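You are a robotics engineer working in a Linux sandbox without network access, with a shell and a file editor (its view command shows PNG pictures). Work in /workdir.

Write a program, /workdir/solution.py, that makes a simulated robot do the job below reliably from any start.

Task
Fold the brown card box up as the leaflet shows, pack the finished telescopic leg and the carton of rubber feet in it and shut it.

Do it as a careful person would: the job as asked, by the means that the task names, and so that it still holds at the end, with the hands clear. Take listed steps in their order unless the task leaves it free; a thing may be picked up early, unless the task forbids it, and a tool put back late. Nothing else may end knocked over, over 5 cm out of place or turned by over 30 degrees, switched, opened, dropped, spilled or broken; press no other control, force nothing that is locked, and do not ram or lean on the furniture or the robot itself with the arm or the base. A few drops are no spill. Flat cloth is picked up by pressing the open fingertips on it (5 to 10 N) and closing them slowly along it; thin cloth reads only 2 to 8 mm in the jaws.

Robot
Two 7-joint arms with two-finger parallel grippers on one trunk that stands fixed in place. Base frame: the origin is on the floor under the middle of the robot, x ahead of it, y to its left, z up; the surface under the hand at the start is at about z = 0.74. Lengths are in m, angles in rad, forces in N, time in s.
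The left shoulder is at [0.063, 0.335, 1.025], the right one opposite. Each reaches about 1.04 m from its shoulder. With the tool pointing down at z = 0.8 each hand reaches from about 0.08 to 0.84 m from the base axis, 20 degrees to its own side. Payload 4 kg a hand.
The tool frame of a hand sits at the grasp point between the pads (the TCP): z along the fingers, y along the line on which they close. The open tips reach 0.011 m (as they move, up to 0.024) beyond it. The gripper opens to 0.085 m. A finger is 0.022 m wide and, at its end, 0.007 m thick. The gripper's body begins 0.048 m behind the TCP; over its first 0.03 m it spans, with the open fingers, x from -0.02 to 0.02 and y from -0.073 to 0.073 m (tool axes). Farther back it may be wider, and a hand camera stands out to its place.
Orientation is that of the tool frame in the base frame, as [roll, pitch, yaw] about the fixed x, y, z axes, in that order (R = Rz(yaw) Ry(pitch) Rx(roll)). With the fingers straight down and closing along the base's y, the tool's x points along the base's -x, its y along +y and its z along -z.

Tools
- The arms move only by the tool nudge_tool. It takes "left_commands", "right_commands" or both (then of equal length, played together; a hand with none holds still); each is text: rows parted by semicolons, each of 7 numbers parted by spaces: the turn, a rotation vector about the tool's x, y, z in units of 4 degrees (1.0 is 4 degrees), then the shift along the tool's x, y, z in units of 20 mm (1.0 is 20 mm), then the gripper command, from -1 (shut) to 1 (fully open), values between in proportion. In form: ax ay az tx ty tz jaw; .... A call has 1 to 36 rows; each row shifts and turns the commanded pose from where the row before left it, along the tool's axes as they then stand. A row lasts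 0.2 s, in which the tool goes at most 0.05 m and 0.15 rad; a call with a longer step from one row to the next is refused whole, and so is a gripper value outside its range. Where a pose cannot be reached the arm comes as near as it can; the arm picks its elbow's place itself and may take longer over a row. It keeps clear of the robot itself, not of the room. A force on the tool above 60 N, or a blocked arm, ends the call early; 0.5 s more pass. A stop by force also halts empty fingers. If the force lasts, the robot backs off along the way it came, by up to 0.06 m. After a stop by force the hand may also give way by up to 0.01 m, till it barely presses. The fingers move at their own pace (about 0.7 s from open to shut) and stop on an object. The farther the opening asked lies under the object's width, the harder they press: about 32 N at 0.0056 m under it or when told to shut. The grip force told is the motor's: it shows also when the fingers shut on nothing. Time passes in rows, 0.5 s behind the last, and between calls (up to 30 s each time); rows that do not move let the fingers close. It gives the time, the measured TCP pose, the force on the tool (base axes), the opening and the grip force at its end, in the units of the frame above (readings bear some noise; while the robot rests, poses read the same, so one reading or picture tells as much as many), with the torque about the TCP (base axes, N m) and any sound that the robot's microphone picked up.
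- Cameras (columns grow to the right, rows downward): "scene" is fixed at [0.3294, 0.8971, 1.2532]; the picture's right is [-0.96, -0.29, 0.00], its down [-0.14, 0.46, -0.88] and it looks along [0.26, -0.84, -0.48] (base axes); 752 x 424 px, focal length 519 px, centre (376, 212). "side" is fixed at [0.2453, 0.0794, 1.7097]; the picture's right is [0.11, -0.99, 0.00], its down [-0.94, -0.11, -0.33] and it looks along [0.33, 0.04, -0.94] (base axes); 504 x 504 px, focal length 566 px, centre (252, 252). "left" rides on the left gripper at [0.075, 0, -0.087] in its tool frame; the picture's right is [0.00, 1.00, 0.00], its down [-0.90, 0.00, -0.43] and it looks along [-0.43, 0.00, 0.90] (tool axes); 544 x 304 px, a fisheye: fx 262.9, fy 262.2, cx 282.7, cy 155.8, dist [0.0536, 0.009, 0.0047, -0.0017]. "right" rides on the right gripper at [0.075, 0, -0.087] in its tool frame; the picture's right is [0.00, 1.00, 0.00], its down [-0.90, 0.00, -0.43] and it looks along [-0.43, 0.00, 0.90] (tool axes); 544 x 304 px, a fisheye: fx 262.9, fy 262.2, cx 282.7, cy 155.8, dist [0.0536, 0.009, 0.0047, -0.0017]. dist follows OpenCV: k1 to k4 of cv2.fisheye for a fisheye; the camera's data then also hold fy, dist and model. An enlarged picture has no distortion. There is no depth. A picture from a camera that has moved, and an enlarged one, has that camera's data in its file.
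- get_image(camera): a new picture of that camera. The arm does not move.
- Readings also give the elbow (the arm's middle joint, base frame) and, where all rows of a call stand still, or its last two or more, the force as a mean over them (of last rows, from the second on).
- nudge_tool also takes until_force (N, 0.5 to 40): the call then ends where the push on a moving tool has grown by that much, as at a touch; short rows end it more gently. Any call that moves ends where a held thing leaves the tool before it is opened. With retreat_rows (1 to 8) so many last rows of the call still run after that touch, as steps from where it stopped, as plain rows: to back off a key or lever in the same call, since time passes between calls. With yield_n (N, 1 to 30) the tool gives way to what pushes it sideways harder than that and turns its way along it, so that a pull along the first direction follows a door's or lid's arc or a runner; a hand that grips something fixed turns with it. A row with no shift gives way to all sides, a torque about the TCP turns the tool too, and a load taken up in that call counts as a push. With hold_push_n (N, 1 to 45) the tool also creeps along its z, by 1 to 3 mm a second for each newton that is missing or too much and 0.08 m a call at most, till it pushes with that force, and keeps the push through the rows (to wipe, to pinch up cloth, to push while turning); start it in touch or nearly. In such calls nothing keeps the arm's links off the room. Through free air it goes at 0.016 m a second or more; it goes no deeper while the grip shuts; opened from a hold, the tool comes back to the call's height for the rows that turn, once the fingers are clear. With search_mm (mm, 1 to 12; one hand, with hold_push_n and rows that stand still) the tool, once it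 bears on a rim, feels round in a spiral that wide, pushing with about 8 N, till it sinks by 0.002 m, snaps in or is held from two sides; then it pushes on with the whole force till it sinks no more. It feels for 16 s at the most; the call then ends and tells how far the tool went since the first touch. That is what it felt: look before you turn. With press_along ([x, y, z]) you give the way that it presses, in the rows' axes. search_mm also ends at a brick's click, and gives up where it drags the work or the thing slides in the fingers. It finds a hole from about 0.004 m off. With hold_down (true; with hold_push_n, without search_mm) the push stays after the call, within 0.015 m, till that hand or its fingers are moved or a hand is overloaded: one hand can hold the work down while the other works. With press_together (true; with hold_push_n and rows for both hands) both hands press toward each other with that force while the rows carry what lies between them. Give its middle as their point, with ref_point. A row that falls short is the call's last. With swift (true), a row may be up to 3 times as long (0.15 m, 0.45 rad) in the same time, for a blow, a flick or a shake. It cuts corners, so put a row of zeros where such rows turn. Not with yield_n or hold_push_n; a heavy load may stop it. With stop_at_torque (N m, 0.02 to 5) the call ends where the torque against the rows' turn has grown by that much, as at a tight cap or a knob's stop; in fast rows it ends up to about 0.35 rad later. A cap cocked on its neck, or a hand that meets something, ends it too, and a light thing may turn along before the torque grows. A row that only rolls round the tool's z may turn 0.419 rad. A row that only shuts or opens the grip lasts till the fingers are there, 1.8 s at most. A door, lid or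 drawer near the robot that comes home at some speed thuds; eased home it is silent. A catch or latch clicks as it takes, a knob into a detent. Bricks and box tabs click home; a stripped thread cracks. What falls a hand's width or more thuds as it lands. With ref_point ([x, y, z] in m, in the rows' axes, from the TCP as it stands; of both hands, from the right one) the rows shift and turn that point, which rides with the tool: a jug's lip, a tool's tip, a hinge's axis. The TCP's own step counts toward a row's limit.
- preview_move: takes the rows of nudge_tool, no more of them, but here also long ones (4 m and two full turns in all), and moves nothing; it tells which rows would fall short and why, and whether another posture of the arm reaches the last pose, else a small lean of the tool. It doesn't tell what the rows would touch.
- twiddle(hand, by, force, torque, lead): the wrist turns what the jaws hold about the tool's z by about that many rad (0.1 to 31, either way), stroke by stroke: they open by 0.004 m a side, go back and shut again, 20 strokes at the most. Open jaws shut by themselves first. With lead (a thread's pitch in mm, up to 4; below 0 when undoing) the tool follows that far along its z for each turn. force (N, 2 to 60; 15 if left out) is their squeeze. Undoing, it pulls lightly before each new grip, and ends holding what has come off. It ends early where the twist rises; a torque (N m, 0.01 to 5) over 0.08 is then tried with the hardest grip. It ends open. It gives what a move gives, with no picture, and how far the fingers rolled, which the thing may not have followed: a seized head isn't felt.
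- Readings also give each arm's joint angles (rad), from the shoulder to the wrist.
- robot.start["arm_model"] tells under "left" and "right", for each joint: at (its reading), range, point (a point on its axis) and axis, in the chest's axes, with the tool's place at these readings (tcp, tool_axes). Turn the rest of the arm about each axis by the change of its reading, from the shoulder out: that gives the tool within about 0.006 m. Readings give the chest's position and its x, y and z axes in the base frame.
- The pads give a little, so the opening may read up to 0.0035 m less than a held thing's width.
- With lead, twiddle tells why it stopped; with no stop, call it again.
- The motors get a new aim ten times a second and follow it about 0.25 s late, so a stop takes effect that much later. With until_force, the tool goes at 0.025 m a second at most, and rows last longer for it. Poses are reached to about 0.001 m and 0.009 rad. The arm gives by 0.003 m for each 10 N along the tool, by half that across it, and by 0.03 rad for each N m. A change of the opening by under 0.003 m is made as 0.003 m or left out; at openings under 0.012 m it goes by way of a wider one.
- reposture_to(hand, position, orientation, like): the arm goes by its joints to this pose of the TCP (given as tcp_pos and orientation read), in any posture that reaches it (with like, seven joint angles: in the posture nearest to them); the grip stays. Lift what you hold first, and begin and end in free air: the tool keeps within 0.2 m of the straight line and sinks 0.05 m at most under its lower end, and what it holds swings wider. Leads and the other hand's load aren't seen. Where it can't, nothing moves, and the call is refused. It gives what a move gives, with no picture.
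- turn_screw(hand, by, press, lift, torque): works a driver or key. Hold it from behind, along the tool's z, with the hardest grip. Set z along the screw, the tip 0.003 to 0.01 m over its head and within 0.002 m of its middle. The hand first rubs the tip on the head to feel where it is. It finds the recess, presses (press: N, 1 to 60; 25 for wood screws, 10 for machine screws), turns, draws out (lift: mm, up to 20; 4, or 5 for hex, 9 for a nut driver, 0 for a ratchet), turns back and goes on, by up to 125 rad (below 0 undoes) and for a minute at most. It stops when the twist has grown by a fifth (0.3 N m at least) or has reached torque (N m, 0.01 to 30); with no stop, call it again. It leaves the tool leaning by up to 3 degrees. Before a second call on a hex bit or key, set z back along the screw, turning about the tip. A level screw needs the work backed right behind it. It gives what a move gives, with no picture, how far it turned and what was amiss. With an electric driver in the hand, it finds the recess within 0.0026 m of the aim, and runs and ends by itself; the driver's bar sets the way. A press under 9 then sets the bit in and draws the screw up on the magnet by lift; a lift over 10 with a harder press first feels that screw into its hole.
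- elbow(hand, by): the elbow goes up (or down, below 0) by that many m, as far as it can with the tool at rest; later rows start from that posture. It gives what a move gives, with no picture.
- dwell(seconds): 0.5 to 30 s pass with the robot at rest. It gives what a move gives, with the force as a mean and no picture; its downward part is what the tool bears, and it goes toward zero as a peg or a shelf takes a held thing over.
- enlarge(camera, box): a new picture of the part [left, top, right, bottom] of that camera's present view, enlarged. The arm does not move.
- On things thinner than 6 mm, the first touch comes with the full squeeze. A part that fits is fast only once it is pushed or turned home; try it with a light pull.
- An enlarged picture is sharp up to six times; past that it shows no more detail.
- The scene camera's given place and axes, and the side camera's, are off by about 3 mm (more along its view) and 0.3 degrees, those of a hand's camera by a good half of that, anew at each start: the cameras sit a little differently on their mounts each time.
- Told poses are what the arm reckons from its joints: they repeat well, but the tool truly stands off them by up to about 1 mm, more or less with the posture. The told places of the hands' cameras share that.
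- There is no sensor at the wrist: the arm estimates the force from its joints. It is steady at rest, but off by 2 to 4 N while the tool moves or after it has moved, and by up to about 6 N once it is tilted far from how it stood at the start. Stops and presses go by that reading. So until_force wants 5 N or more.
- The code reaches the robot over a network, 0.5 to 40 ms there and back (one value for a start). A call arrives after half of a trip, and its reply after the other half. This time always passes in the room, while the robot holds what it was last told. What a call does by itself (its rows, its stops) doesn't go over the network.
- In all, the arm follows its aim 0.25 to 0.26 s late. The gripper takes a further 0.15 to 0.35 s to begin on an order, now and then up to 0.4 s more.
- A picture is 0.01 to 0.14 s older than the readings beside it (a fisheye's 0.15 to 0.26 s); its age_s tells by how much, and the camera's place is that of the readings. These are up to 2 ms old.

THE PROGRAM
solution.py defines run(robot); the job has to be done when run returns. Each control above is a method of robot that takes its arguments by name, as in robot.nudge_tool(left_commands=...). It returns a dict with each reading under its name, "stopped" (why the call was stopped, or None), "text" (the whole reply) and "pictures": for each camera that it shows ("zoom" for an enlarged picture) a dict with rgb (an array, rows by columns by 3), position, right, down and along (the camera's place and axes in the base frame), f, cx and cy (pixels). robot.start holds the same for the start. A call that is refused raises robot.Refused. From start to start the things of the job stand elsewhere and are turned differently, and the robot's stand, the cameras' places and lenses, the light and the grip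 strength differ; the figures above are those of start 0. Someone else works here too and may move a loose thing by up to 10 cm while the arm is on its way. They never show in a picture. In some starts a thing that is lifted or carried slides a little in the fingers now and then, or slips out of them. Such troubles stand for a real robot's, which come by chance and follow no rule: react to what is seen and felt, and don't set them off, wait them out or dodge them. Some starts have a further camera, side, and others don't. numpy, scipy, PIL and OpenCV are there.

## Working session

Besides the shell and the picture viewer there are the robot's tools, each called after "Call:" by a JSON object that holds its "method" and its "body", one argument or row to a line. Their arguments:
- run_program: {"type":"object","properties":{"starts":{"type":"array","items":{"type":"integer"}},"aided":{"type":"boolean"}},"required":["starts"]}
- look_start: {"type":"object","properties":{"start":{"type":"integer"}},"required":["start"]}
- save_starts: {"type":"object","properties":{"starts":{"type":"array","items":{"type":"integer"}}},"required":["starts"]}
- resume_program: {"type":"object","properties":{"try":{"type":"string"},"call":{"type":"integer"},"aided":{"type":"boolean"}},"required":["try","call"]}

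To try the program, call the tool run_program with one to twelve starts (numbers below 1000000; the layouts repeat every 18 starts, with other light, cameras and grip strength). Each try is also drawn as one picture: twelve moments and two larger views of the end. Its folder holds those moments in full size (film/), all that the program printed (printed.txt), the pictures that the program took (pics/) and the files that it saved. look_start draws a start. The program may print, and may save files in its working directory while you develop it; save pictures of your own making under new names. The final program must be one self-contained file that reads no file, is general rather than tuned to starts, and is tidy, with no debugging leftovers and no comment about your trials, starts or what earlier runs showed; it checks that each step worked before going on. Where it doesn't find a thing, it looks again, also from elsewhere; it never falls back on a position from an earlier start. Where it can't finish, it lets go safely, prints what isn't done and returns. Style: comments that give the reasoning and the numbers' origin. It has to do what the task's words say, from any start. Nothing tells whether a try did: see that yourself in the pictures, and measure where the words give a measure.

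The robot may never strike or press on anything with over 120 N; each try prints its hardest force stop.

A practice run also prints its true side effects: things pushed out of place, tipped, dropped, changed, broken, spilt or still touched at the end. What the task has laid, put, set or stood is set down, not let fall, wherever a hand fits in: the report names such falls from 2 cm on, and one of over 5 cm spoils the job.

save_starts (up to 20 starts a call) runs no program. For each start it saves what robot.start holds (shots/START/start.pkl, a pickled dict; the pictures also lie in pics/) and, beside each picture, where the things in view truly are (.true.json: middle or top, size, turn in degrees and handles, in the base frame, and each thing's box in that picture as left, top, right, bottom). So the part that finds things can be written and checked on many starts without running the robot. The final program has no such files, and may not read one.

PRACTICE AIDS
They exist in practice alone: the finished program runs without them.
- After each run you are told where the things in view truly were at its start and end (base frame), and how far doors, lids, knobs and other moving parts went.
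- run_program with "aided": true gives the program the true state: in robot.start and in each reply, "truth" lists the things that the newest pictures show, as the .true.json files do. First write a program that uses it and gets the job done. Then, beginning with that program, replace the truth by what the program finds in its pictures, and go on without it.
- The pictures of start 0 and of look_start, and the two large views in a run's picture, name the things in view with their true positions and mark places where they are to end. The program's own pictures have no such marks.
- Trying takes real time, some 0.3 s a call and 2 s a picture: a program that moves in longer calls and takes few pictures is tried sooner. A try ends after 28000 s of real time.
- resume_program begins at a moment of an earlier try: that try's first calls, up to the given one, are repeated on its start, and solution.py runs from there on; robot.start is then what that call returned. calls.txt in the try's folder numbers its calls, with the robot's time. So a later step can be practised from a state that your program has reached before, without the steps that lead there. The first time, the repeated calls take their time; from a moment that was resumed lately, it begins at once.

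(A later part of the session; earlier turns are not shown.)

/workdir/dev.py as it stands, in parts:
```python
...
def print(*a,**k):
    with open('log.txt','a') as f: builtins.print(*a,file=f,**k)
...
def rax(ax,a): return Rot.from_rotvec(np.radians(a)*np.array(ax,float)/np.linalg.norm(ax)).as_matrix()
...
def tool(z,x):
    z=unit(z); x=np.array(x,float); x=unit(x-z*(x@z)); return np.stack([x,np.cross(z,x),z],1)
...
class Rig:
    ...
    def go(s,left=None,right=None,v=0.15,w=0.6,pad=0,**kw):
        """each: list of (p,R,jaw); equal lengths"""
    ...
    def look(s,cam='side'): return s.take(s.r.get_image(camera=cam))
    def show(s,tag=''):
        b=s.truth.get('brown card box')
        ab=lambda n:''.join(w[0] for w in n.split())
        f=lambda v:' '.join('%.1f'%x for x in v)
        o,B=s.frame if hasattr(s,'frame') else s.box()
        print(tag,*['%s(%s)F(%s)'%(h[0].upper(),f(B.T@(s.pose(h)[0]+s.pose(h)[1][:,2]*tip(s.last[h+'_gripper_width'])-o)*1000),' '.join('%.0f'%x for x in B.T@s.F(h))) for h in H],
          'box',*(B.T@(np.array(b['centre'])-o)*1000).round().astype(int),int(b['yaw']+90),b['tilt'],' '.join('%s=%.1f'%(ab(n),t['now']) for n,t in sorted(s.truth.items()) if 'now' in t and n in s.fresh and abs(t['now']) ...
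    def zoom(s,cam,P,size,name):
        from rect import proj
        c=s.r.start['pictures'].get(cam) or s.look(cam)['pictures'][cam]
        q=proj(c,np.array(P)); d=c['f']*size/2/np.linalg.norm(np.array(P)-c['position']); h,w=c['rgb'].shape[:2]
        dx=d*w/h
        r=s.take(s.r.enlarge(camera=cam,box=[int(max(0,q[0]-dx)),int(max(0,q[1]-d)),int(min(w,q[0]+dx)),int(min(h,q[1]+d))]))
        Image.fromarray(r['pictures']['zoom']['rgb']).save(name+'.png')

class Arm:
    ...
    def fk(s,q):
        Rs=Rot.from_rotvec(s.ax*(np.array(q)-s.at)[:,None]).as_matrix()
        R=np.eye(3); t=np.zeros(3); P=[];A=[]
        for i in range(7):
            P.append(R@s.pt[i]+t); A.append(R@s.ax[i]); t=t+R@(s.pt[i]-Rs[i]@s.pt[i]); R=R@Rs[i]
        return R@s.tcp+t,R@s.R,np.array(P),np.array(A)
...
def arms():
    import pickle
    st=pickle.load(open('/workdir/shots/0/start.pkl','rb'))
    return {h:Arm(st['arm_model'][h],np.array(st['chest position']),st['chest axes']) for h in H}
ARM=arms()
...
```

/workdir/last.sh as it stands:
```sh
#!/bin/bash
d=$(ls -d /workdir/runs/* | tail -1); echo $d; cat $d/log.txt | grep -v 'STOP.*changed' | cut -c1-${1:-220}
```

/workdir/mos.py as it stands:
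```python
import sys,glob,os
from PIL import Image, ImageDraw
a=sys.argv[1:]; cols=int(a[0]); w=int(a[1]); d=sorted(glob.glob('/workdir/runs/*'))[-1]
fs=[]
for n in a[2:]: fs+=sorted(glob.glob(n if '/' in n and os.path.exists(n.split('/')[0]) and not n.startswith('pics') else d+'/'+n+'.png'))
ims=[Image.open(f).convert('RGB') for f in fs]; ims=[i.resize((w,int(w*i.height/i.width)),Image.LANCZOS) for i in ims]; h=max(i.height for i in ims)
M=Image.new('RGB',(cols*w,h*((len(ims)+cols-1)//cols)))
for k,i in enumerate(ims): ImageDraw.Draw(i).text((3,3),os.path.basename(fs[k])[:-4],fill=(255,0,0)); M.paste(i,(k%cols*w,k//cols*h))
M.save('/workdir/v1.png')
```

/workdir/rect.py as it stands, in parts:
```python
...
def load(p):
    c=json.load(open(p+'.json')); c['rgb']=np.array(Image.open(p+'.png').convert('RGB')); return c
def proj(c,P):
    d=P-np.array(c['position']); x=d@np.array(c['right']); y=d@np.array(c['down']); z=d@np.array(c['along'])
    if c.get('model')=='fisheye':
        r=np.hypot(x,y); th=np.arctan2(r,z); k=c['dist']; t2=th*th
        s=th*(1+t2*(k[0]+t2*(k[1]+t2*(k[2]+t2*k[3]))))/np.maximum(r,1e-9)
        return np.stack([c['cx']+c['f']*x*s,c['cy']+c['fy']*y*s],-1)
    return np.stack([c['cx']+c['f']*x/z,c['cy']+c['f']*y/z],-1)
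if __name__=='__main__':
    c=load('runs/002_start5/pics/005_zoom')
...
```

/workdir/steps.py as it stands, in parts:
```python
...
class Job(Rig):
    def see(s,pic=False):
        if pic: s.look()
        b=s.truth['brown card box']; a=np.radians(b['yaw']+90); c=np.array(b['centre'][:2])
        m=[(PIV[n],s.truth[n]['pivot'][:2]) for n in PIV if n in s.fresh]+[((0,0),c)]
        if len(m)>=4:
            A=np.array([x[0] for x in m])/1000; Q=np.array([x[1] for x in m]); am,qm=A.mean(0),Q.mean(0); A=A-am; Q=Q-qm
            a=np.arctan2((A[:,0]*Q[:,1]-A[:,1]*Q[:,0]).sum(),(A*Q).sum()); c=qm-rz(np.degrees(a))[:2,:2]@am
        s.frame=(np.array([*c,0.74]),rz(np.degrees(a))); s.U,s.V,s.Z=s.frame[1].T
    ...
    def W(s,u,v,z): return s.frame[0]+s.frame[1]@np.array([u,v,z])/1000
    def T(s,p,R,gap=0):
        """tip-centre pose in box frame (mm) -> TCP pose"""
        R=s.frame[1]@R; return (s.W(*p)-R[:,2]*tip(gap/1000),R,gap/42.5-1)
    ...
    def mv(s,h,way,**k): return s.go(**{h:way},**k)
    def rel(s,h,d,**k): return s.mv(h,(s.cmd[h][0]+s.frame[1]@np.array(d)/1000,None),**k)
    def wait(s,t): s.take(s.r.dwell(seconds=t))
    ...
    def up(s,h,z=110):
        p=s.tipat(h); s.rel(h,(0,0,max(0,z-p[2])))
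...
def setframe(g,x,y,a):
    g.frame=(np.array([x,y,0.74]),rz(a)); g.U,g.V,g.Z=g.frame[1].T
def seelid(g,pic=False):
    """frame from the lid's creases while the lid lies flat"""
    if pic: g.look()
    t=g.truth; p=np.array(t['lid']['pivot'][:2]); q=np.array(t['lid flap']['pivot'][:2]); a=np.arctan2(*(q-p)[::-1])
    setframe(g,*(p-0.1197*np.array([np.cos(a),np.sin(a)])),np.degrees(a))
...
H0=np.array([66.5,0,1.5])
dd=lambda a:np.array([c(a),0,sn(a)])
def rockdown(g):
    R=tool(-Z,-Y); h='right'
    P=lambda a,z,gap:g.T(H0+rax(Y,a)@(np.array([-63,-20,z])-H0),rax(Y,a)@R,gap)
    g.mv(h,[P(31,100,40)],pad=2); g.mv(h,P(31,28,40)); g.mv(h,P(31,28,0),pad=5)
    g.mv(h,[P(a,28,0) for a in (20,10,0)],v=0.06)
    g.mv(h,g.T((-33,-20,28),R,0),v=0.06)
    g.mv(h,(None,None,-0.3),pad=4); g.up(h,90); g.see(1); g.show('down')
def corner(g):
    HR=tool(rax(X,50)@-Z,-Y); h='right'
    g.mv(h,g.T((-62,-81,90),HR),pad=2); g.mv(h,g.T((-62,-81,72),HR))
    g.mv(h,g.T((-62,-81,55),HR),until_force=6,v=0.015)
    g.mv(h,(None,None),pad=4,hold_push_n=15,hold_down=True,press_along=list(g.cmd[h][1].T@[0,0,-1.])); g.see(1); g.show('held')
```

View /workdir/v1.png

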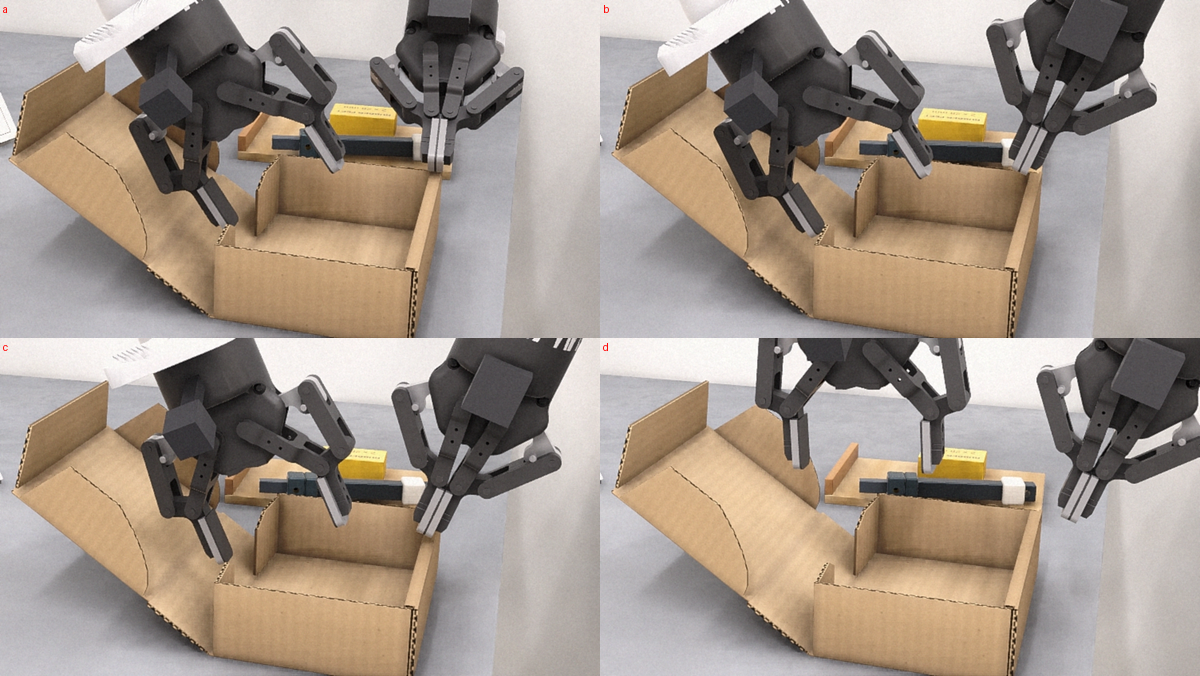

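```bash
cd /workdir; ls runs/034_start8 runs/034_start8/film; sed -n 262,280p runs/034_start8/calls.txt | tr '\n' ';'; cat runs/034_start8/printed.txt | head; python3 - <<'E'
import pickle,numpy as np
np.set_printoptions(precision=3,suppress=True)
st=pickle.load(open('/workdir/shots/0/start.pkl','rb'))
for h in ('left','right'):
    m=st['arm_model'][h]
    for k in m: print(h,k,np.array(m[k]).round(3).tolist())
E
```

```text
runs/034_start8:
a.png
b.png
c.png
calls.txt
d.png
film
film.png
log.txt
pics
printed.txt
solution.py

runs/034_start8/film:
00_362s.png
01_382s.png
02_402s.png
03_424s.png
04_446s.png
05_462s.png
06_471s.png
07_481s.png
08_485s.png
09_512s.png
10_512s.png
11_512s.png
262 462.4 s get_image;263 462.5 s get_image;264 462.5 s get_image;265 464.1 s nudge_tool;266 464.8 s nudge_tool;267 470.7 s nudge_tool;268 470.8 s get_image;269 470.8 s enlarge;270 472.8 s nudge_tool;271 474.4 s nudge_tool;272 477.6 s nudge_tool;273 478.4 s nudge_tool;274 479.1 s nudge_tool;275 479.8 s nudge_tool;276 480.5 s nudge_tool;277 481.3 s nudge_tool;278 481.3 s get_image;279 481.3 s enlarge;280 482.7 s nudge_tool;left at [0.546, 0.45, 0.975, 1.393, -0.369, 1.489, -2.73]
left range [[-3.054, 3.054], [-2.199, 2.199], [-3.054, 3.054], [0.035, 2.531], [-3.054, 3.054], [-2.042, 2.042], [-3.054, 3.054]]
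left point [[0.06, 0.33, -0.128], [0.063, 0.335, 0.0], [0.144, 0.293, 0.19], [0.225, 0.24, 0.377], [0.417, 0.317, 0.358], [0.514, 0.359, 0.349], [0.514, 0.359, 0.182]]
left axis [[0.0, 0.0, -1.0], [0.519, 0.855, 0.0], [0.372, -0.226, 0.901], [-0.346, 0.866, 0.36], [0.913, 0.399, -0.081], [-0.4, 0.916, 0.0], [0.0, 0.0, -1.0]]Traceback (most recent call last):
  File "<stdin>", line 6, in <module>
numpy._core._exceptions._UFuncOutputCastingError: Cannot cast ufunc 'multiply' output from dtype('float64') to dtype('bool') with casting rule 'same_kind'
```

View /workdir/runs/034_start8/film.png

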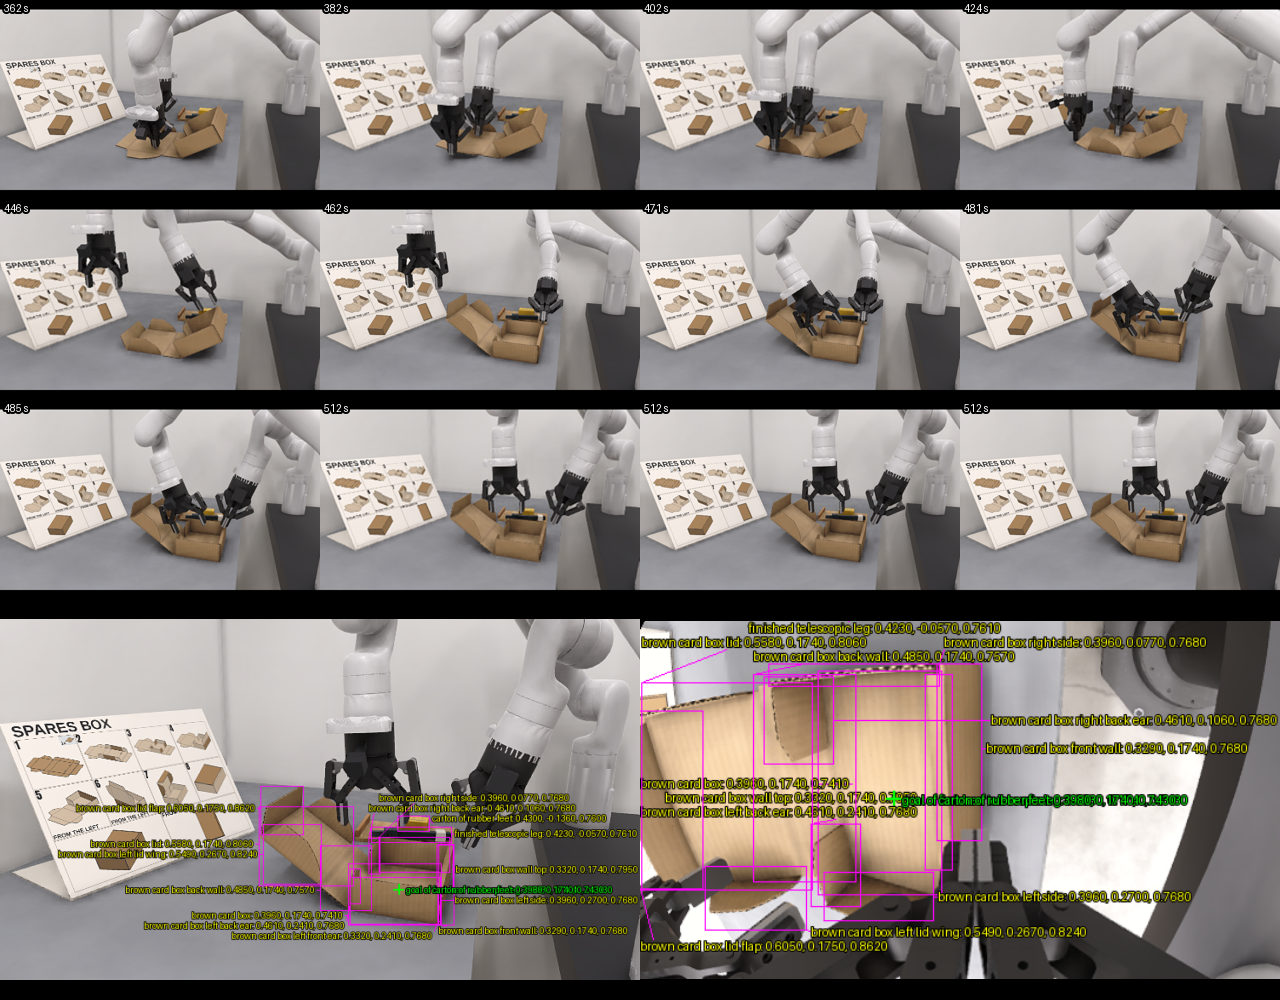

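```bash
cd /workdir; cat >> dev.py <<'E'
def links(s,h):
    p,R,P,A=ARM[h].fk(s.last[h+'_joint angles']); return np.array([P[1],P[3],P[5],p])
def segd(a,b):
    t=np.linspace(0,1,25)[:,None]; A=a[0]+t*(a[1]-a[0]); B=b[0]+t*(b[1]-b[0]); return np.linalg.norm(A[:,None]-B[None],axis=2).min()
def gap(s):
    L,R=links(s,'left'),links(s,'right'); D=np.array([[segd(L[i:i+2],R[j:j+2]) for j in range(3)] for i in range(3)])
    return D
def arms_(s,tag=''):
    print(tag,*['%s q%s e%s'%(h[0],np.round(s.last[h+'_joint angles'],2),np.round(s.last[h+'_elbow'],2)) for h in H],'D',(gap(s)*1000).round().astype(int).tolist())
Rig.arms=arms_
E
cat > solution.py <<'E'
import sys; sys.path.insert(0,'/workdir')
from steps import *
def run(robot):
    g=Job(robot); g.arms(); print(robot.start['text'])
    for c_ in ('side','scene'): Image.fromarray(g.look(c_)['pictures'][c_]['rgb']).save(c_+'.png')
E
```

```text
(no output)
```

Call:
{"method": "resume_program", "body": {
  "try": "034_start8",
  "call": 271,
  "aided": true
}}

```text
start 8: the program ran to its end; ended at 475 s after 2 calls; force stops 0; side effects: none; picture: runs/035_start8/film.png
truly, at the start (base frame, m): brown card box middle [0.463, 0.151, 0.741], turned -81.0 degrees; finished telescopic leg middle [0.431, -0.073, 0.76], turned 3.0 degrees; brown card box inside top [0.465, 0.151, 0.743], turned -81.0 degrees; carton of rubber feet middle [0.43, -0.136, 0.76], turned 3.0 degrees; brown card box left back ear middle [0.535, 0.287, 0.741], turned to 0.0 degrees (shut 90.0, open 0.0); brown card box left side middle [0.444, 0.273, 0.741], turned to 0.0 degrees (shut 90.0, open 0.0); order board middle [0.439, -0.105, 0.752], turned -87.0 degrees; brown card box left lid wing middle [0.628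, 0.289, 0.741], turned to 0.0 degrees (shut 90.0, open 0.0); brown card box left front ear middle [0.353, 0.258, 0.741], turned to -0.0 degrees (shut 90.0, open 0.0); brown card box back wall middle [0.555, 0.165, 0.741], turned to -0.0 degrees (shut 90.0, open 0.0); brown card box right side middle [0.482, 0.029, 0.741], turned to 0.0 degrees (shut 90.0, open 0.0); brown card box lid middle [0.642, 0.179, 0.741], turned to -0.0 degrees (shut 90.0, open 0.0); brown card box right back ear middle [0.573, 0.043, 0.741], turned to 0.0 degrees (shut 90.0, open 0.0); brown card box right front ear middle [0.39, 0.015, 0.741], turned to -0.0 degrees (shut 90.0, open 0.0); brown card box front wall middle [0.371, 0.137, 0.741], turned to -0.0 degrees (shut 90.0, open 0.0); brown card box lid flap middle [0.724, 0.191, 0.741], turned to 0.0 degrees (shut 90.0, open 0.0)
truly, at the end (base frame, m): brown card box middle [0.396, 0.174, 0.741], turned -90.0 degrees; finished telescopic leg middle [0.423, -0.057, 0.761], turned 15.0 degrees; brown card box inside top [0.398, 0.174, 0.743], turned -90.0 degrees; carton of rubber feet middle [0.43, -0.136, 0.76], turned 3.0 degrees; brown card box left back ear middle [0.461, 0.241, 0.768], turned to 86.4 degrees (shut 90.0, open 0.0); brown card box back wall middle [0.485, 0.174, 0.757], turned to 34.5 degrees (shut 90.0, open 0.0); brown card box left side middle [0.396, 0.27, 0.768], turned to 89.7 degrees (shut 90.0, open 0.0); brown card box right front ear middle [0.333, 0.106, 0.768], turned to 89.6 degrees (shut 90.0, open 0.0); brown card box right side middle [0.396, 0.077, 0.768], turned to 89.3 degrees (shut 90.0, open 0.0); brown card box wall top middle [0.332, 0.174, 0.795], turned to 90.2 degrees (shut 90.0, open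 0.0); brown card box right back ear middle [0.461, 0.106, 0.768], turned to 86.1 degrees (shut 90.0, open 0.0); brown card box left front ear middle [0.332, 0.241, 0.768], turned to 89.6 degrees (shut 90.0, open 0.0); brown card box left lid wing middle [0.549, 0.267, 0.824], turned to 87.1 degrees (shut 90.0, open 0.0); brown card box inner wall middle [0.336, 0.174, 0.768], turned to 89.1 degrees (shut 90.0, open 0.0); brown card box lid middle [0.558, 0.174, 0.806], turned to -0.7 degrees (shut 90.0, open 0.0); brown card box front wall middle [0.329, 0.174, 0.768], turned to 89.5 degrees (shut 90.0, open 0.0)
truly, parts that move: brown card box left back ear turns from 90 (shut) to 0 (open) degrees: 0 at the start, 0 to 86.4 on the way, 86.4 at the end; brown card box left side turns from 90 (shut) to 0 (open) degrees: 0 at the start, 0 to 89.7 on the way, 89.7 at the end; brown card box left lid wing turns from 90 (shut) to 0 (open) degrees: 0 at the start, 0 to 87.1 on the way, 87.1 at the end; brown card box left front ear turns from 90 (shut) to 0 (open) degrees: -0 at the start, -0 to 89.6 on the way, 89.6 at the end; brown card box back wall turns from 90 (shut) to 0 (open) degrees: -0 at the start, -0 to 34.5 on the way, 34.5 at the end; brown card box right side turns from 90 (shut) to 0 (open) degrees: 0 at the start, 0 to 89.3 on the way, 89.3 at the end; brown card box lid turns from 90 (shut) to 0 (open) degrees: -0 at the start, -0.7 to -0 on the way, -0.7 at the end; brown card box right back ear turns from 90 (shut) to 0 (open) degrees: 0 at the start, 0 to 86.2 on the way, 86.1 at the end
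```

```bash
cd /workdir; ./last.sh 400; python3 mos.py 2 600 side scene
```

```text
/workdir/runs/035_start8
 l q[ 0.14  0.93 -0.11  1.37 -0.06  1.44 -1.8 ] e[0.4  0.29 1.28] r q[-0.26  1.18 -1.22  2.28 -0.84 -0.33 -1.  ] e[ 0.43 -0.44  1.19] D [[667, 508, 406], [684, 479, 403], [685, 450, 197]]
clock: 474.4
left_tcp_pos: [0.4412, 0.2133, 0.8148]
left_orientation: [-2.531, 0.002, 1.592]
left_contact_force: [-1.7, 0.8, -0.3]
left_torque: [-0.12, -0.11, 0.28]
left_gripper_width: 0.0853
left_grasp_force: 0.0
left_joint angles: [0.136, 0.932, -0.112, 1.374, -0.056, 1.435, -1.798]
left_elbow: [0.395, 0.2899, 1.276]
right_tcp_pos: [0.3244, 0.0563, 0.8402]
right_orientation: [-3.124, 0.855, -1.508]
right_contact_force: [-3.3, 1.4, -1.6]
right_torque: [0.1, -0.26, -0.36]
right_gripper_width: 0.0
right_grasp_force: 15.7
right_joint angles: [-0.255, 1.176, -1.218, 2.281, -0.836, -0.328, -1.002]
right_elbow: [0.4308, -0.4371, 1.1922]
right joints allow a turn about the tool's z of: [2.618, -6.283]
the right upper arm leant on something, up to 62 N
chest position: [0.0001, 0.0003, 1.0248]
chest axes: [[1.0, -0.0001, 0.0001], [0.0001, 1.0, -0.0005], [-0.0001, 0.0005, 1.0]]
hardest press of base, trunk or arm so far: 55 N
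stops so far: 1
stopped in row 1 (right hand): the arm was blocked (upper arm on something outside); the commanded pose is now the measured one
```

View /workdir/v1.png

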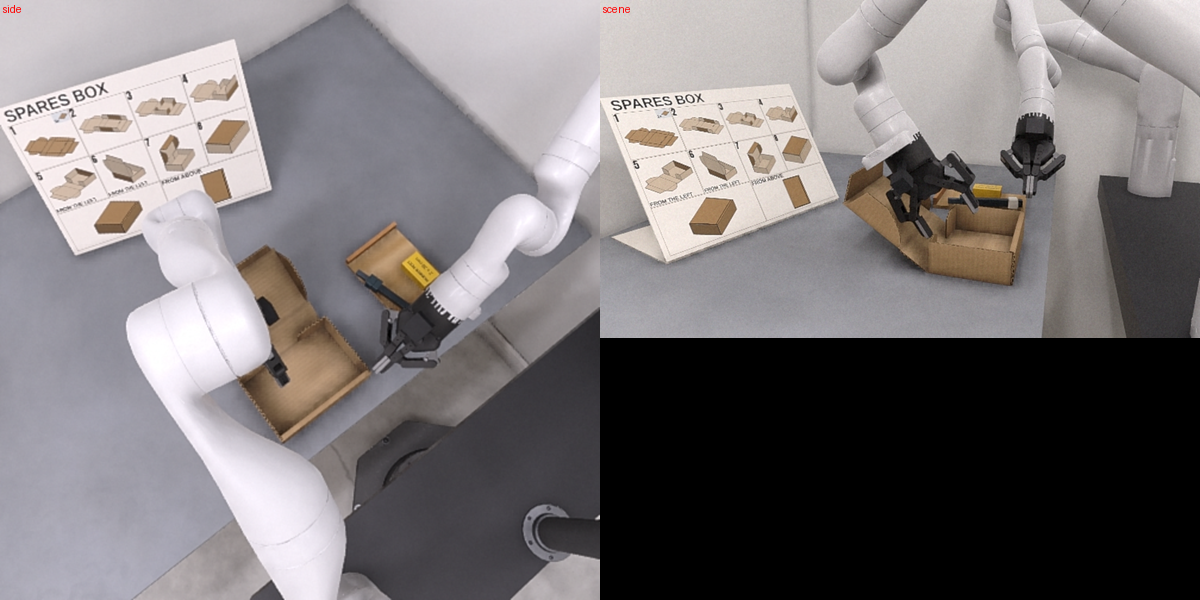

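```bash
cd /workdir
cat > top.py <<'E'
import sys,numpy as np,cv2
from rect import *
from PIL import Image
def top(c,z=0.74,S=400,x0=0.1,x1=1.15,y0=-0.7,y1=0.7):
    x=np.arange(x1,x0,-1/S); y=np.arange(y1,y0,-1/S); Y,X=np.meshgrid(y,x)
    m=(proj(c,np.stack([X,Y,0*X+z],-1))-0.5).astype(np.float32)
    im=cv2.remap(c['rgb'],m[...,0],m[...,1],cv2.INTER_LINEAR)
    for xx in np.arange(0.2,1.11,0.1): i=int((x1-xx)*S); im[i]=im[i]*0.6+(np.array([100,0,0]) if abs(xx-0.3)<.01 or abs(xx-.8)<.01 else 0)
    for yy in np.arange(-0.6,0.61,0.1): j=int((y1-yy)*S); im[:,j]=im[:,j]*0.6+(np.array([100,0,0]) if abs(yy)<.01 else 0)
    return im
if __name__=='__main__':
    ims=[]
    for n in sys.argv[1:]:
        im=top(load('shots/%s/pics/000_scene'%n),S=340); cv2.putText(im,n,(5,20),0,0.7,(255,255,0),2); ims.append(im)
    Image.fromarray(np.vstack([np.hstack(ims[i:i+3]) for i in range(0,len(ims),3)])).save('v1.png')
E
python3 top.py 0 1 2 3 4 5 6 7 8; cp v1.png v2.png;  python3 top.py 9 10 11 12 13 14 15 16 17
```

```text
(no output)
```

View /workdir/v2.png

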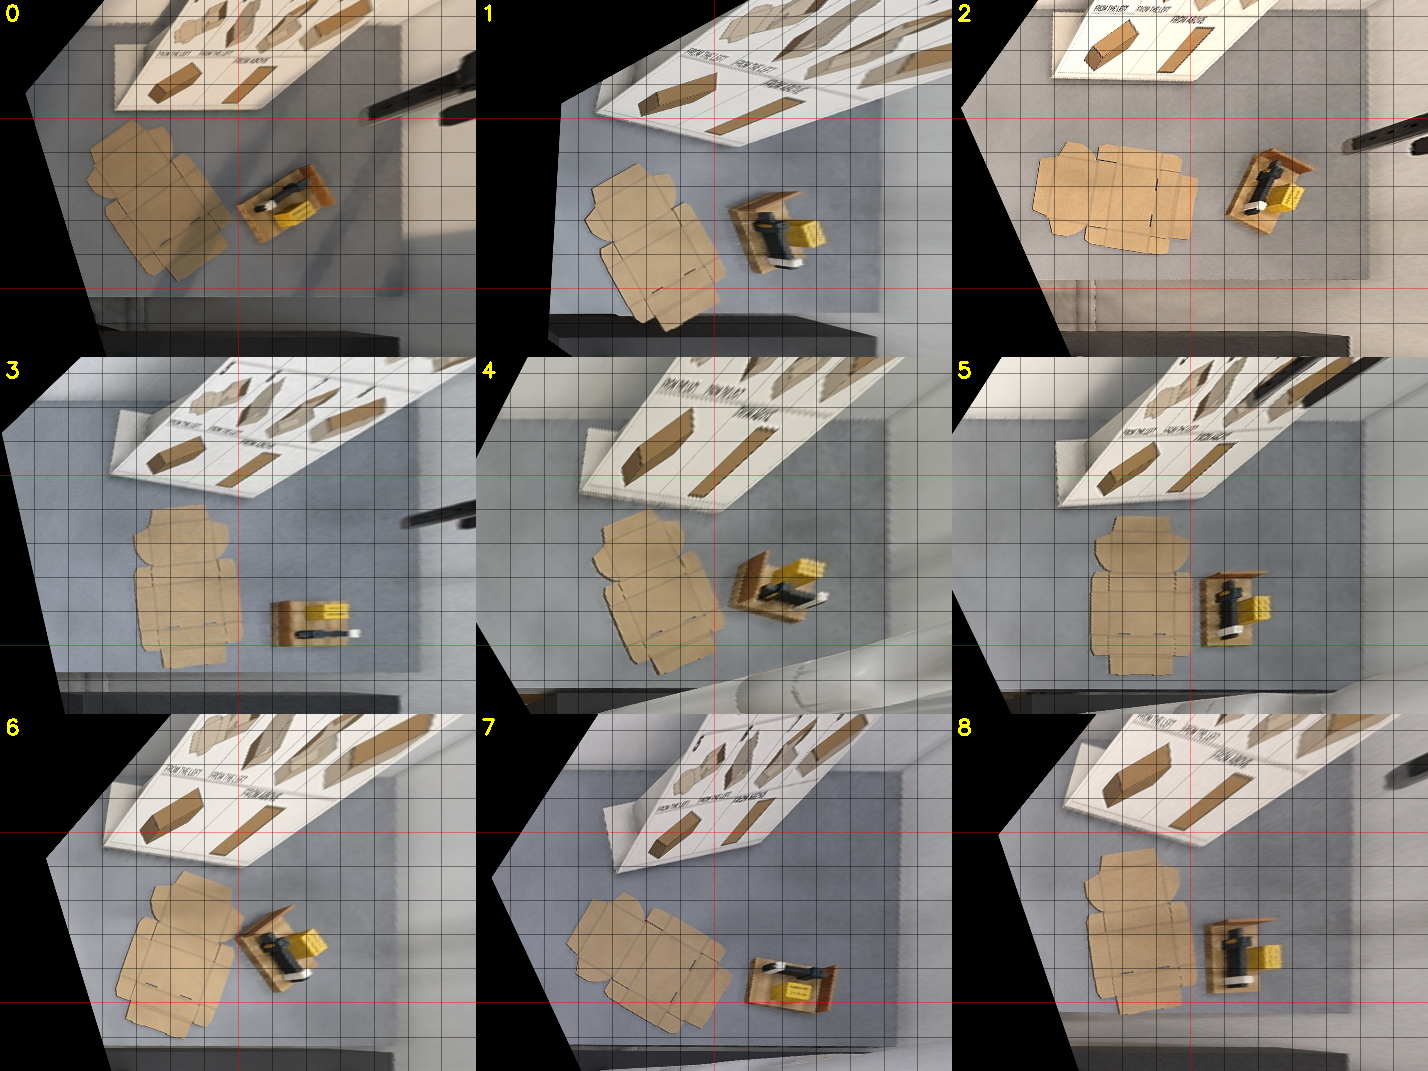

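View /workdir/v1.png

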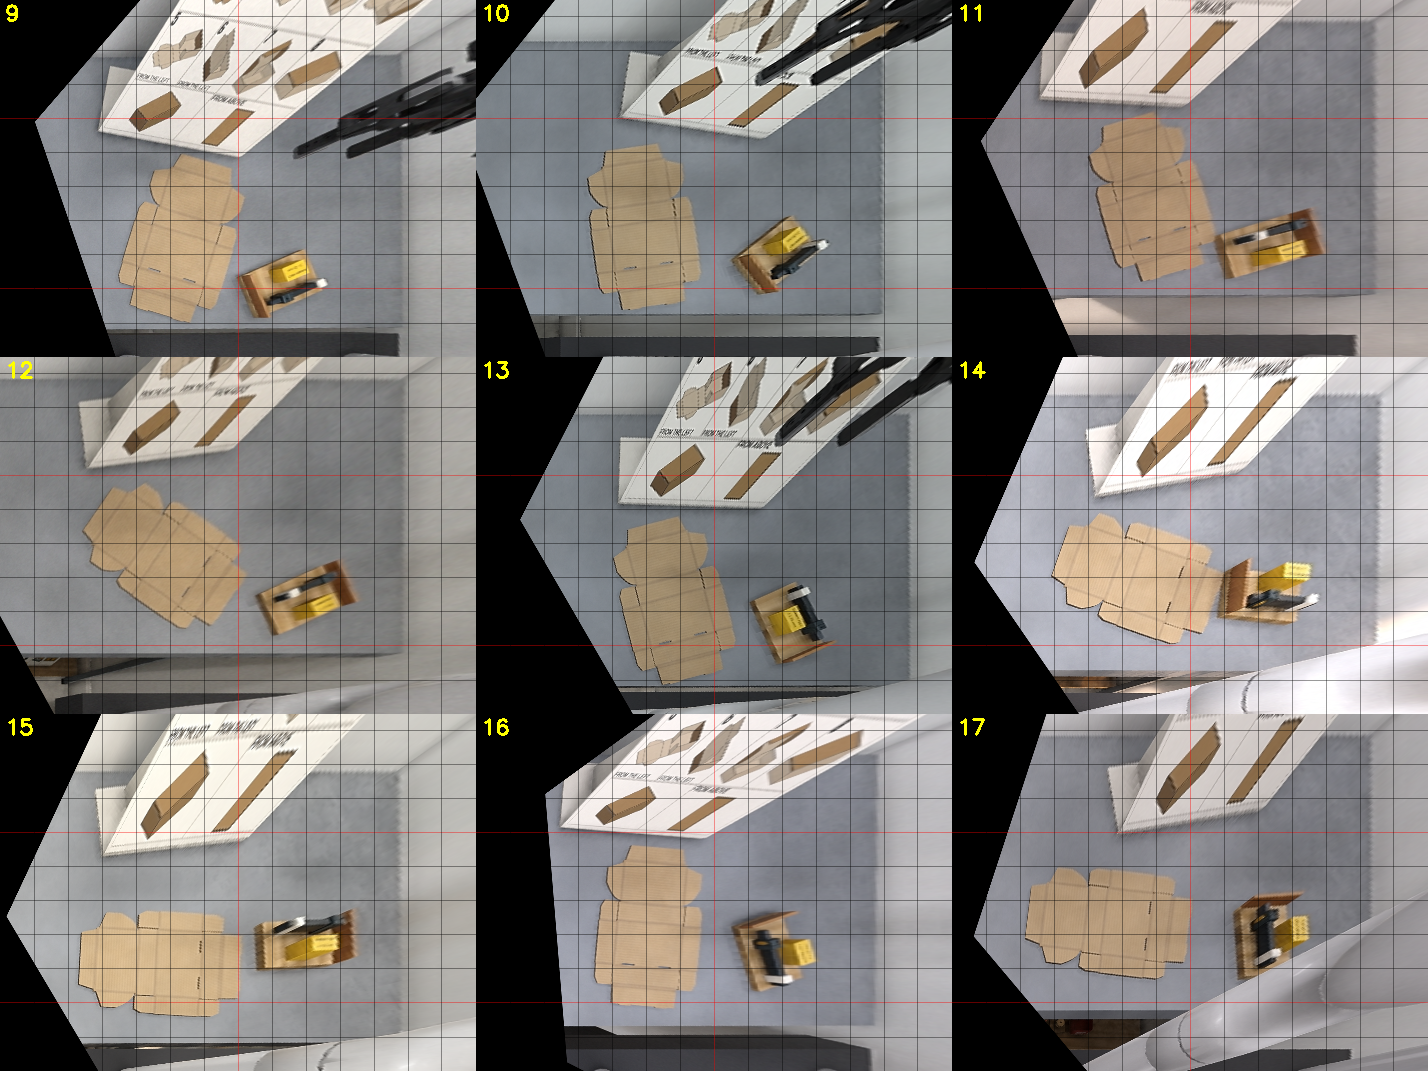

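```bash
cd /workdir
python3 - <<'E'
s=open('/workdir/steps.py').read()
a=s.index('def rockdown')
s=s[:a]+'''def rockdown(g,x=0.43,y=0.21,a3=35):
    R=tool(-Z,-Y); h='right'
    P=lambda a,z,gap:g.T(H0+rax(Y,a)@(np.array([-63,-20,z])-H0),rax(Y,a)@R,gap)
    g.mv(h,[P(31,100,40)],pad=2); g.mv(h,P(31,28,40)); g.mv(h,P(31,28,0),pad=5)
    g.mv(h,[P(a,28,0) for a in (20,10,0)],v=0.06)
    setframe(g,x,y,a3)
    g.mv(h,g.T((-63,-20,28),R,0),v=0.06,w=0.3)
    g.mv(h,(None,None,-0.3),pad=4); g.up(h,90); g.see(1); g.show('down')
def brace(g):
    HR=rax(Y,-25)@tool(-Z,-Y); h='right'
    g.mv(h,g.T((-63,-30,85),HR),pad=2); g.mv(h,g.T((-63,-30,68),HR))
    g.mv(h,g.T((-63,-30,50),HR),until_force=6,v=0.015)
    g.mv(h,(None,None),pad=4,hold_push_n=12,hold_down=True,press_along=list(g.cmd[h][1].T@[0,0,-1.])); g.see(1); g.show('held')
def close(g):
    st=g.show
    def fork(b,l,r,tau,d=(0,0,0)):
        B=H0+53.2*dd(b)+r*dd(b+l)+1.5*dd(b+l-90)+Y*25+d
        return g.T(B+42.5*dd(-tau),rax(Y,tau)@tool(-Z,Y),85)
    h='left'
    g.mv(h,[fork(34,0,122,10,(40,0,90)),fork(34,0,122,15,(35,0,-15))]); g.arms()
    g.mv(h,[fork(b,0,122,t,(13,0,-15)) for b,t in ((34,15),(42,15),(50,16),(58,18),(66,20),(74,23),(82,26),(90,28))],v=0.08); st('b90'); g.arms()
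    g.mv(h,[fork(90,l,r,t,(x,0,0)) for l,r,x,t in ((10,104,9,30),(20,99,7,32),(30,94,5,34),(38,89,3,35))],v=0.06); st('l38')
    g.zoom('scene',g.W(20,0,80),0.25,'a')
    R=rax(Y,-20)@tool(-Z,-Y)
    def F(l,f,r,d=(0,0,0)):
        p=H0+53.2*Z+122.8*dd(90+l)+r*dd(90+l+f)+1.5*dd(l+f)-Y*20+d
        return g.T(p-9*dd(20),R)
    g.rel('right',(0,0,14)); g.rel('right',(-45,0,10)); st('off'); g.arms()
    g.mv(h,[fork(90,l,r,35,(x,0,0)) for l,r,x in ((50,82,1),(57,78,0),(63,75.5,0))],v=0.06); st('l63'); g.see()
    g.mv('right',[F(63,57,27,(-30,0,10))]); st('pre')
    for f in (57,70,80,90,100,105): g.mv('right',F(63,f,26),v=0.04); st('f%d'%f)
    g.zoom('scene',g.W(20,0,80),0.25,'b')
    for l in (66,70,73): g.go(left=fork(90,l,75.5,35-(l-63)),right=F(l,103,24),v=0.03); st('l%d'%l)
    g.zoom('scene',g.W(20,0,80),0.25,'c')
    g.rel('right',(-30,0,15)); st('out')
    for l in (78,84,90,94): g.mv(h,fork(90,l,75.5,35-(l-63)),v=0.03); st('l%d'%l)
    g.wait(5); g.rel(h,(6,0,6)); st('rel'); g.rel(h,(10,0,60)); g.wait(15); st('free')
    g.zoom('scene',g.W(20,0,80),0.25,'d')
'''
open('/workdir/steps.py','w').write(s)
E
sed -n 240,262p runs/033_start8/calls.txt | tr '\n' ';'
cat > solution.py <<'E'
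import sys; sys.path.insert(0,'/workdir')
from steps import *
def run(robot):
    g=Job(robot); g.look(); g.look('scene'); g.mute=('ear','inner','top','front','side'); seelid(g,1)
    rockdown(g); g.arms(); brace(g); g.arms(); close(g)
E
```

```text
240 423.9 s nudge_tool;241 426.6 s nudge_tool;242 428.9 s nudge_tool;243 435.4 s dwell;244 437.0 s nudge_tool;245 438.1 s nudge_tool;246 439.0 s nudge_tool;247 442.3 s nudge_tool;248 444.3 s nudge_tool;249 446.4 s nudge_tool;250 447.5 s nudge_tool;251 449.2 s nudge_tool;252 451.7 s nudge_tool;253 452.8 s nudge_tool;254 455.1 s nudge_tool;255 456.2 s nudge_tool;256 456.3 s get_image;257 459.1 s nudge_tool;258 459.8 s nudge_tool;259 460.8 s nudge_tool;260 462.4 s nudge_tool;261 462.4 s get_image;262 462.5 s get_image;
```

Call:
{"method": "resume_program", "body": {
  "try": "033_start8",
  "call": 248,
  "aided": true
}}

```text
start 8: the program ran to its end; ended at 519 s after 49 calls; force stops 0; side effects: spares box is still touched; spares box flap is still touched; picture: runs/036_start8/film.png
truly, at the start (base frame, m): brown card box middle [0.463, 0.151, 0.741], turned -81.0 degrees; finished telescopic leg middle [0.431, -0.073, 0.76], turned 3.0 degrees; brown card box inside top [0.465, 0.151, 0.743], turned -81.0 degrees; carton of rubber feet middle [0.43, -0.136, 0.76], turned 3.0 degrees; brown card box left back ear middle [0.535, 0.287, 0.741], turned to 0.0 degrees (shut 90.0, open 0.0); brown card box left side middle [0.444, 0.273, 0.741], turned to 0.0 degrees (shut 90.0, open 0.0); order board middle [0.439, -0.105, 0.752], turned -87.0 degrees; brown card box left lid wing middle [0.628, 0.289, 0.741], turned to 0.0 degrees (shut 90.0, open 0.0); brown card box left front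 ear middle [0.353, 0.258, 0.741], turned to -0.0 degrees (shut 90.0, open 0.0); brown card box back wall middle [0.555, 0.165, 0.741], turned to -0.0 degrees (shut 90.0, open 0.0); brown card box right side middle [0.482, 0.029, 0.741], turned to 0.0 degrees (shut 90.0, open 0.0); brown card box lid middle [0.642, 0.179, 0.741], turned to -0.0 degrees (shut 90.0, open 0.0); brown card box right back ear middle [0.573, 0.043, 0.741], turned to 0.0 degrees (shut 90.0, open 0.0); brown card box right front ear middle [0.39, 0.015, 0.741], turned to -0.0 degrees (shut 90.0, open 0.0); brown card box front wall middle [0.371, 0.137, 0.741], turned to -0.0 degrees (shut 90.0, open 0.0); brown card box lid flap middle [0.724, 0.191, 0.741], turned to 0.0 degrees (shut 90.0, open 0.0)
truly, at the end (base frame, m): brown card box middle [0.219, -0.016, 0.741], turned -34.0 degrees; finished telescopic leg middle [0.423, -0.057, 0.761], turned 15.0 degrees; brown card box inside top [0.22, -0.014, 0.743], turned -34.0 degrees; carton of rubber feet middle [0.43, -0.136, 0.76], turned 3.0 degrees; brown card box lid middle [0.284, 0.08, 0.843], turned to 19.4 degrees (shut 90.0, open 0.0); brown card box back wall middle [0.266, 0.052, 0.763], turned to 53.9 degrees (shut 90.0, open 0.0); brown card box right back ear middle [0.312, 0.0, 0.768], turned to 87.1 degrees (shut 90.0, open 0.0); brown card box right lid wing middle [0.351, 0.013, 0.852], turned to 86.8 degrees (shut 90.0, open 0.0); brown card box lid flap middle [0.288, 0.085, 0.921], turned to 49.2 degrees (shut 90.0, open 0.0); brown card box left back ear middle [0.2, 0.076, 0.768], turned to 87.3 degrees (shut 90.0, open 0.0); brown card box right side middle [0.299, -0.07, 0.768], turned to 89.3 degrees (shut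 90.0, open 0.0); brown card box wall top middle [0.184, -0.068, 0.795], turned to 84.4 degrees (shut 90.0, open 0.0); brown card box left lid wing middle [0.197, 0.117, 0.852], turned to 87.1 degrees (shut 90.0, open 0.0); brown card box inner wall middle [0.186, -0.065, 0.769], turned to 94.8 degrees (shut 90.0, open 0.0); brown card box front wall middle [0.182, -0.071, 0.768], turned to 89.5 degrees (shut 90.0, open 0.0); brown card box right front ear middle [0.24, -0.106, 0.768], turned to 89.6 degrees (shut 90.0, open 0.0)
truly, parts that move: brown card box left back ear turns from 90 (shut) to 0 (open) degrees: 0 at the start, 0 to 89.4 on the way, 87.3 at the end; brown card box left side turns from 90 (shut) to 0 (open) degrees: 0 at the start, 0 to 89.8 on the way, 89.6 at the end; brown card box left lid wing turns from 90 (shut) to 0 (open) degrees: 0 at the start, 0 to 149.4 on the way, 87.1 at the end; brown card box left front ear turns from 90 (shut) to 0 (open) degrees: -0 at the start, -0 to 90 on the way, 89.6 at the end; brown card box back wall turns from 90 (shut) to 0 (open) degrees: -0 at the start, -0 to 86.7 on the way, 53.9 at the end; brown card box right side turns from 90 (shut) to 0 (open) degrees: 0 at the start, 0 to 89.4 on the way, 89.3 at the end; brown card box lid turns from 90 (shut) to 0 (open) degrees: -0 at the start, -0.5 to 40.2 on the way, 19.4 at the end; brown card box right back ear turns from 90 (shut) to 0 (open) degrees: 0 at the start, 0 to 89.4 on the way, 87.1 at the end
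```

```bash
cd /workdir; ./last.sh; python3 mos.py 2 600 a b c d
```

```text
/workdir/runs/036_start8
down L(251.3 -47.8 199.8)F(-1 1 2) R(-64.1 -19.6 90.1)F(0 -0 -1) box 0 0 1 35 0 bw=33.8 lf=57.2 rlw=86.9
 l q[ 0.14  0.79  0.28  1.   -0.21  1.39 -1.49] e[0.36 0.29 1.32] r q[ 1.04  0.83  0.13  1.23 -0.11  1.09 -1.86] e[ 0.22 -0.07  1.31] D [[377, 197, 197], [383, 204, 204], [587, 318, 316]]
held L(250.5 -48.2 199.9)F(-1 -0 1) R(-61.8 -28.3 56.2)F(-2 0 11) box 0 0 1 35 0 bw=33.8 lf=57.2 rlw=86.9
 l q[ 0.14  0.79  0.28  1.   -0.21  1.39 -1.49] e[0.36 0.29 1.32] r q[ 1.26  0.7   0.3   1.82 -0.01  0.24 -2.02] e[ 0.15 -0.07  1.35] D [[411, 265, 265], [422, 323, 326], [653, 457, 350]]
 l q[-0.06  1.09  0.34  0.83 -0.39  1.52 -1.86] e[0.43 0.36 1.22] r q[ 1.26  0.7   0.3   1.82 -0.01  0.24 -2.02] e[ 0.15 -0.07  1.35] D [[484, 281, 279], [531, 349, 348], [802, 552, 367]]
b90 L(118.3 25.0 142.4)F(1 2 -0) R(-61.9 -28.2 56.2)F(-2 -0 11) box 0 0 2 35 0 bw=84.5 llw=87.1 l=5.7 lf=57.3 rlw=86.9
 l q[ 0.06  0.81  0.3   1.28 -0.4   1.55 -1.88] e[0.37 0.32 1.31] r q[ 1.26  0.7   0.3   1.82 -0.01  0.24 -2.02] e[ 0.15 -0.07  1.35] D [[431, 276, 276], [448, 340, 341], [676, 390, 216]]
l38 L(51.3 25.3 105.7)F(2 -1 9) R(-62.8 -28.0 56.4)F(-5 -0 11) box 0 0 1 35 0 bw=86.5 llw=87.1 l=39.0 lf=47.9 rlw=86.9
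off L(49.8 25.5 101.7)F(-1 1 0) R(-108.6 -29.0 72.3)F(-1 0 -1) box -139 -16 1 46 0 bw=47.5 llw=87.1 l=17.4 lf=46.1 rlw=86.9
 l q[ 0.08  0.83  0.26  1.46 -0.45  1.46 -1.84] e[0.37 0.31 1.31] r q[ 1.36  0.61  0.36  1.95 -0.02  0.22 -2.05] e[ 0.12 -0.09  1.37] D [[465, 286, 286], [481, 354, 354], [695, 405, 185]]
l63 L(34.1 25.3 67.0)F(-0 1 1) R(-108.5 -28.8 71.9)F(-0 1 -1) box -158 -23 1 48 0 bw=44.2 llw=87.1 l=17.4 lf=48.6 rlw=86.9
pre L(198.6 5.3 66.8)F(-0 1 1) R(-107.0 -20.0 98.3)F(-1 1 -2) box 0 0 1 48 0 bw=44.3 llw=87.1 l=17.2 lf=48.6 rlw=86.9
f57 L(198.6 5.4 67.0)F(-0 2 1) R(-75.7 -19.8 88.7)F(-0 1 -0) box 0 0 1 48 0 bw=44.3 llw=87.1 l=17.2 lf=48.6 rlw=86.9
f70 L(198.5 5.3 66.9)F(-0 1 1) R(-72.8 -19.4 84.3)F(-0 1 -0) box 0 0 1 48 0 bw=44.3 llw=87.1 l=17.2 lf=48.6 rlw=86.9
f80 L(198.6 5.4 66.9)F(-0 2 1) R(-69.8 -19.9 80.6)F(1 2 -1) box 0 0 1 48 0 bw=44.3 llw=87.1 l=17.2 lf=48.6 rlw=86.9
f90 L(198.6 5.4 66.9)F(0 1 1) R(-65.8 -19.7 78.0)F(1 2 -0) box 0 0 1 48 0 bw=44.3 llw=87.1 l=17.2 lf=48.6 rlw=86.9
f100 L(198.6 5.4 66.9)F(0 2 1) R(-61.9 -19.3 75.9)F(0 2 -0) box 0 0 1 48 0 bw=44.3 llw=87.1 l=17.2 lf=48.6 rlw=86.9
f105 L(198.6 5.4 66.9)F(-0 2 1) R(-59.3 -19.7 75.1)F(-1 2 0) box 0 0 1 48 0 bw=44.3 llw=87.1 l=17.2 lf=48.6 rlw=86.9
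l66 L(33.2 25.4 64.7)F(1 1 -1) R(-61.4 -19.6 71.6)F(0 1 0) box -121 -5 1 55 0 bw=57.9 llw=87.1 l=19.2 lf=48.6 rlw=86.9
l70 L(33.1 25.2 63.1)F(-0 0 1) R(-62.9 -19.3 63.2)F(0 1 -1) box -126 -6 1 55 0 bw=57.5 llw=87.1 l=19.3 lf=48.6 rlw=86.9
l73 L(32.8 25.1 60.8)F(2 1 -0) R(-64.0 -19.6 57.5)F(1 1 -1) box -131 -6 1 55 0 bw=57.1 llw=87.1 l=19.3 lf=48.6 rlw=86.9
out L(32.9 25.2 60.8)F(2 1 -0) R(-93.5 -20.2 73.1)F(-0 2 -2) box -132 -6 1 55 0 bw=56.8 llw=87.1 l=19.3 lf=48.6 rlw=86.9
l78 L(32.9 24.5 58.5)F(0 0 -0) R(-93.1 -19.8 73.0)F(-0 1 -2) box -137 -7 1 55 0 bw=56.6 llw=87.1 l=19.5 lf=48.6 rlw=86.9
l84 L(32.6 24.8 55.0)F(0 1 -1) R(-93.0 -19.8 73.1)F(0 1 -2) box -142 -7 1 55 0 bw=56.3 llw=87.1 l=19.6 lf=48.6 rlw=86.9
l90 L(32.7 25.2 51.0)F(0 0 -1) R(-93.0 -19.8 73.1)F(-0 1 -2) box -148 -8 1 55 0 bw=55.7 llw=87.1 l=19.4 lf=48.6 rlw=86.9
l94 L(33.4 25.3 49.4)F(-1 -1 -0) R(-93.2 -19.8 73.1)F(0 1 -2) box -149 -8 2 56 0 bw=56.7 llw=87.1 l=19.7 lf=48.6 rlw=86.9
rel L(39.2 25.4 54.9)F(-0 -1 -1) R(-93.2 -19.8 73.1)F(0 1 -2) box -149 -8 2 56 0 bw=55.3 llw=87.1 l=19.4 lf=48.6 rlw=86.9
free L(48.9 25.5 115.0)F(2 1 -0) R(-93.2 -19.8 73.1)F(0 1 -2) box -151 -8 1 56 0 bw=53.9 llw=87.1 l=19.4 lf=49.2 rlw=86.8
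```

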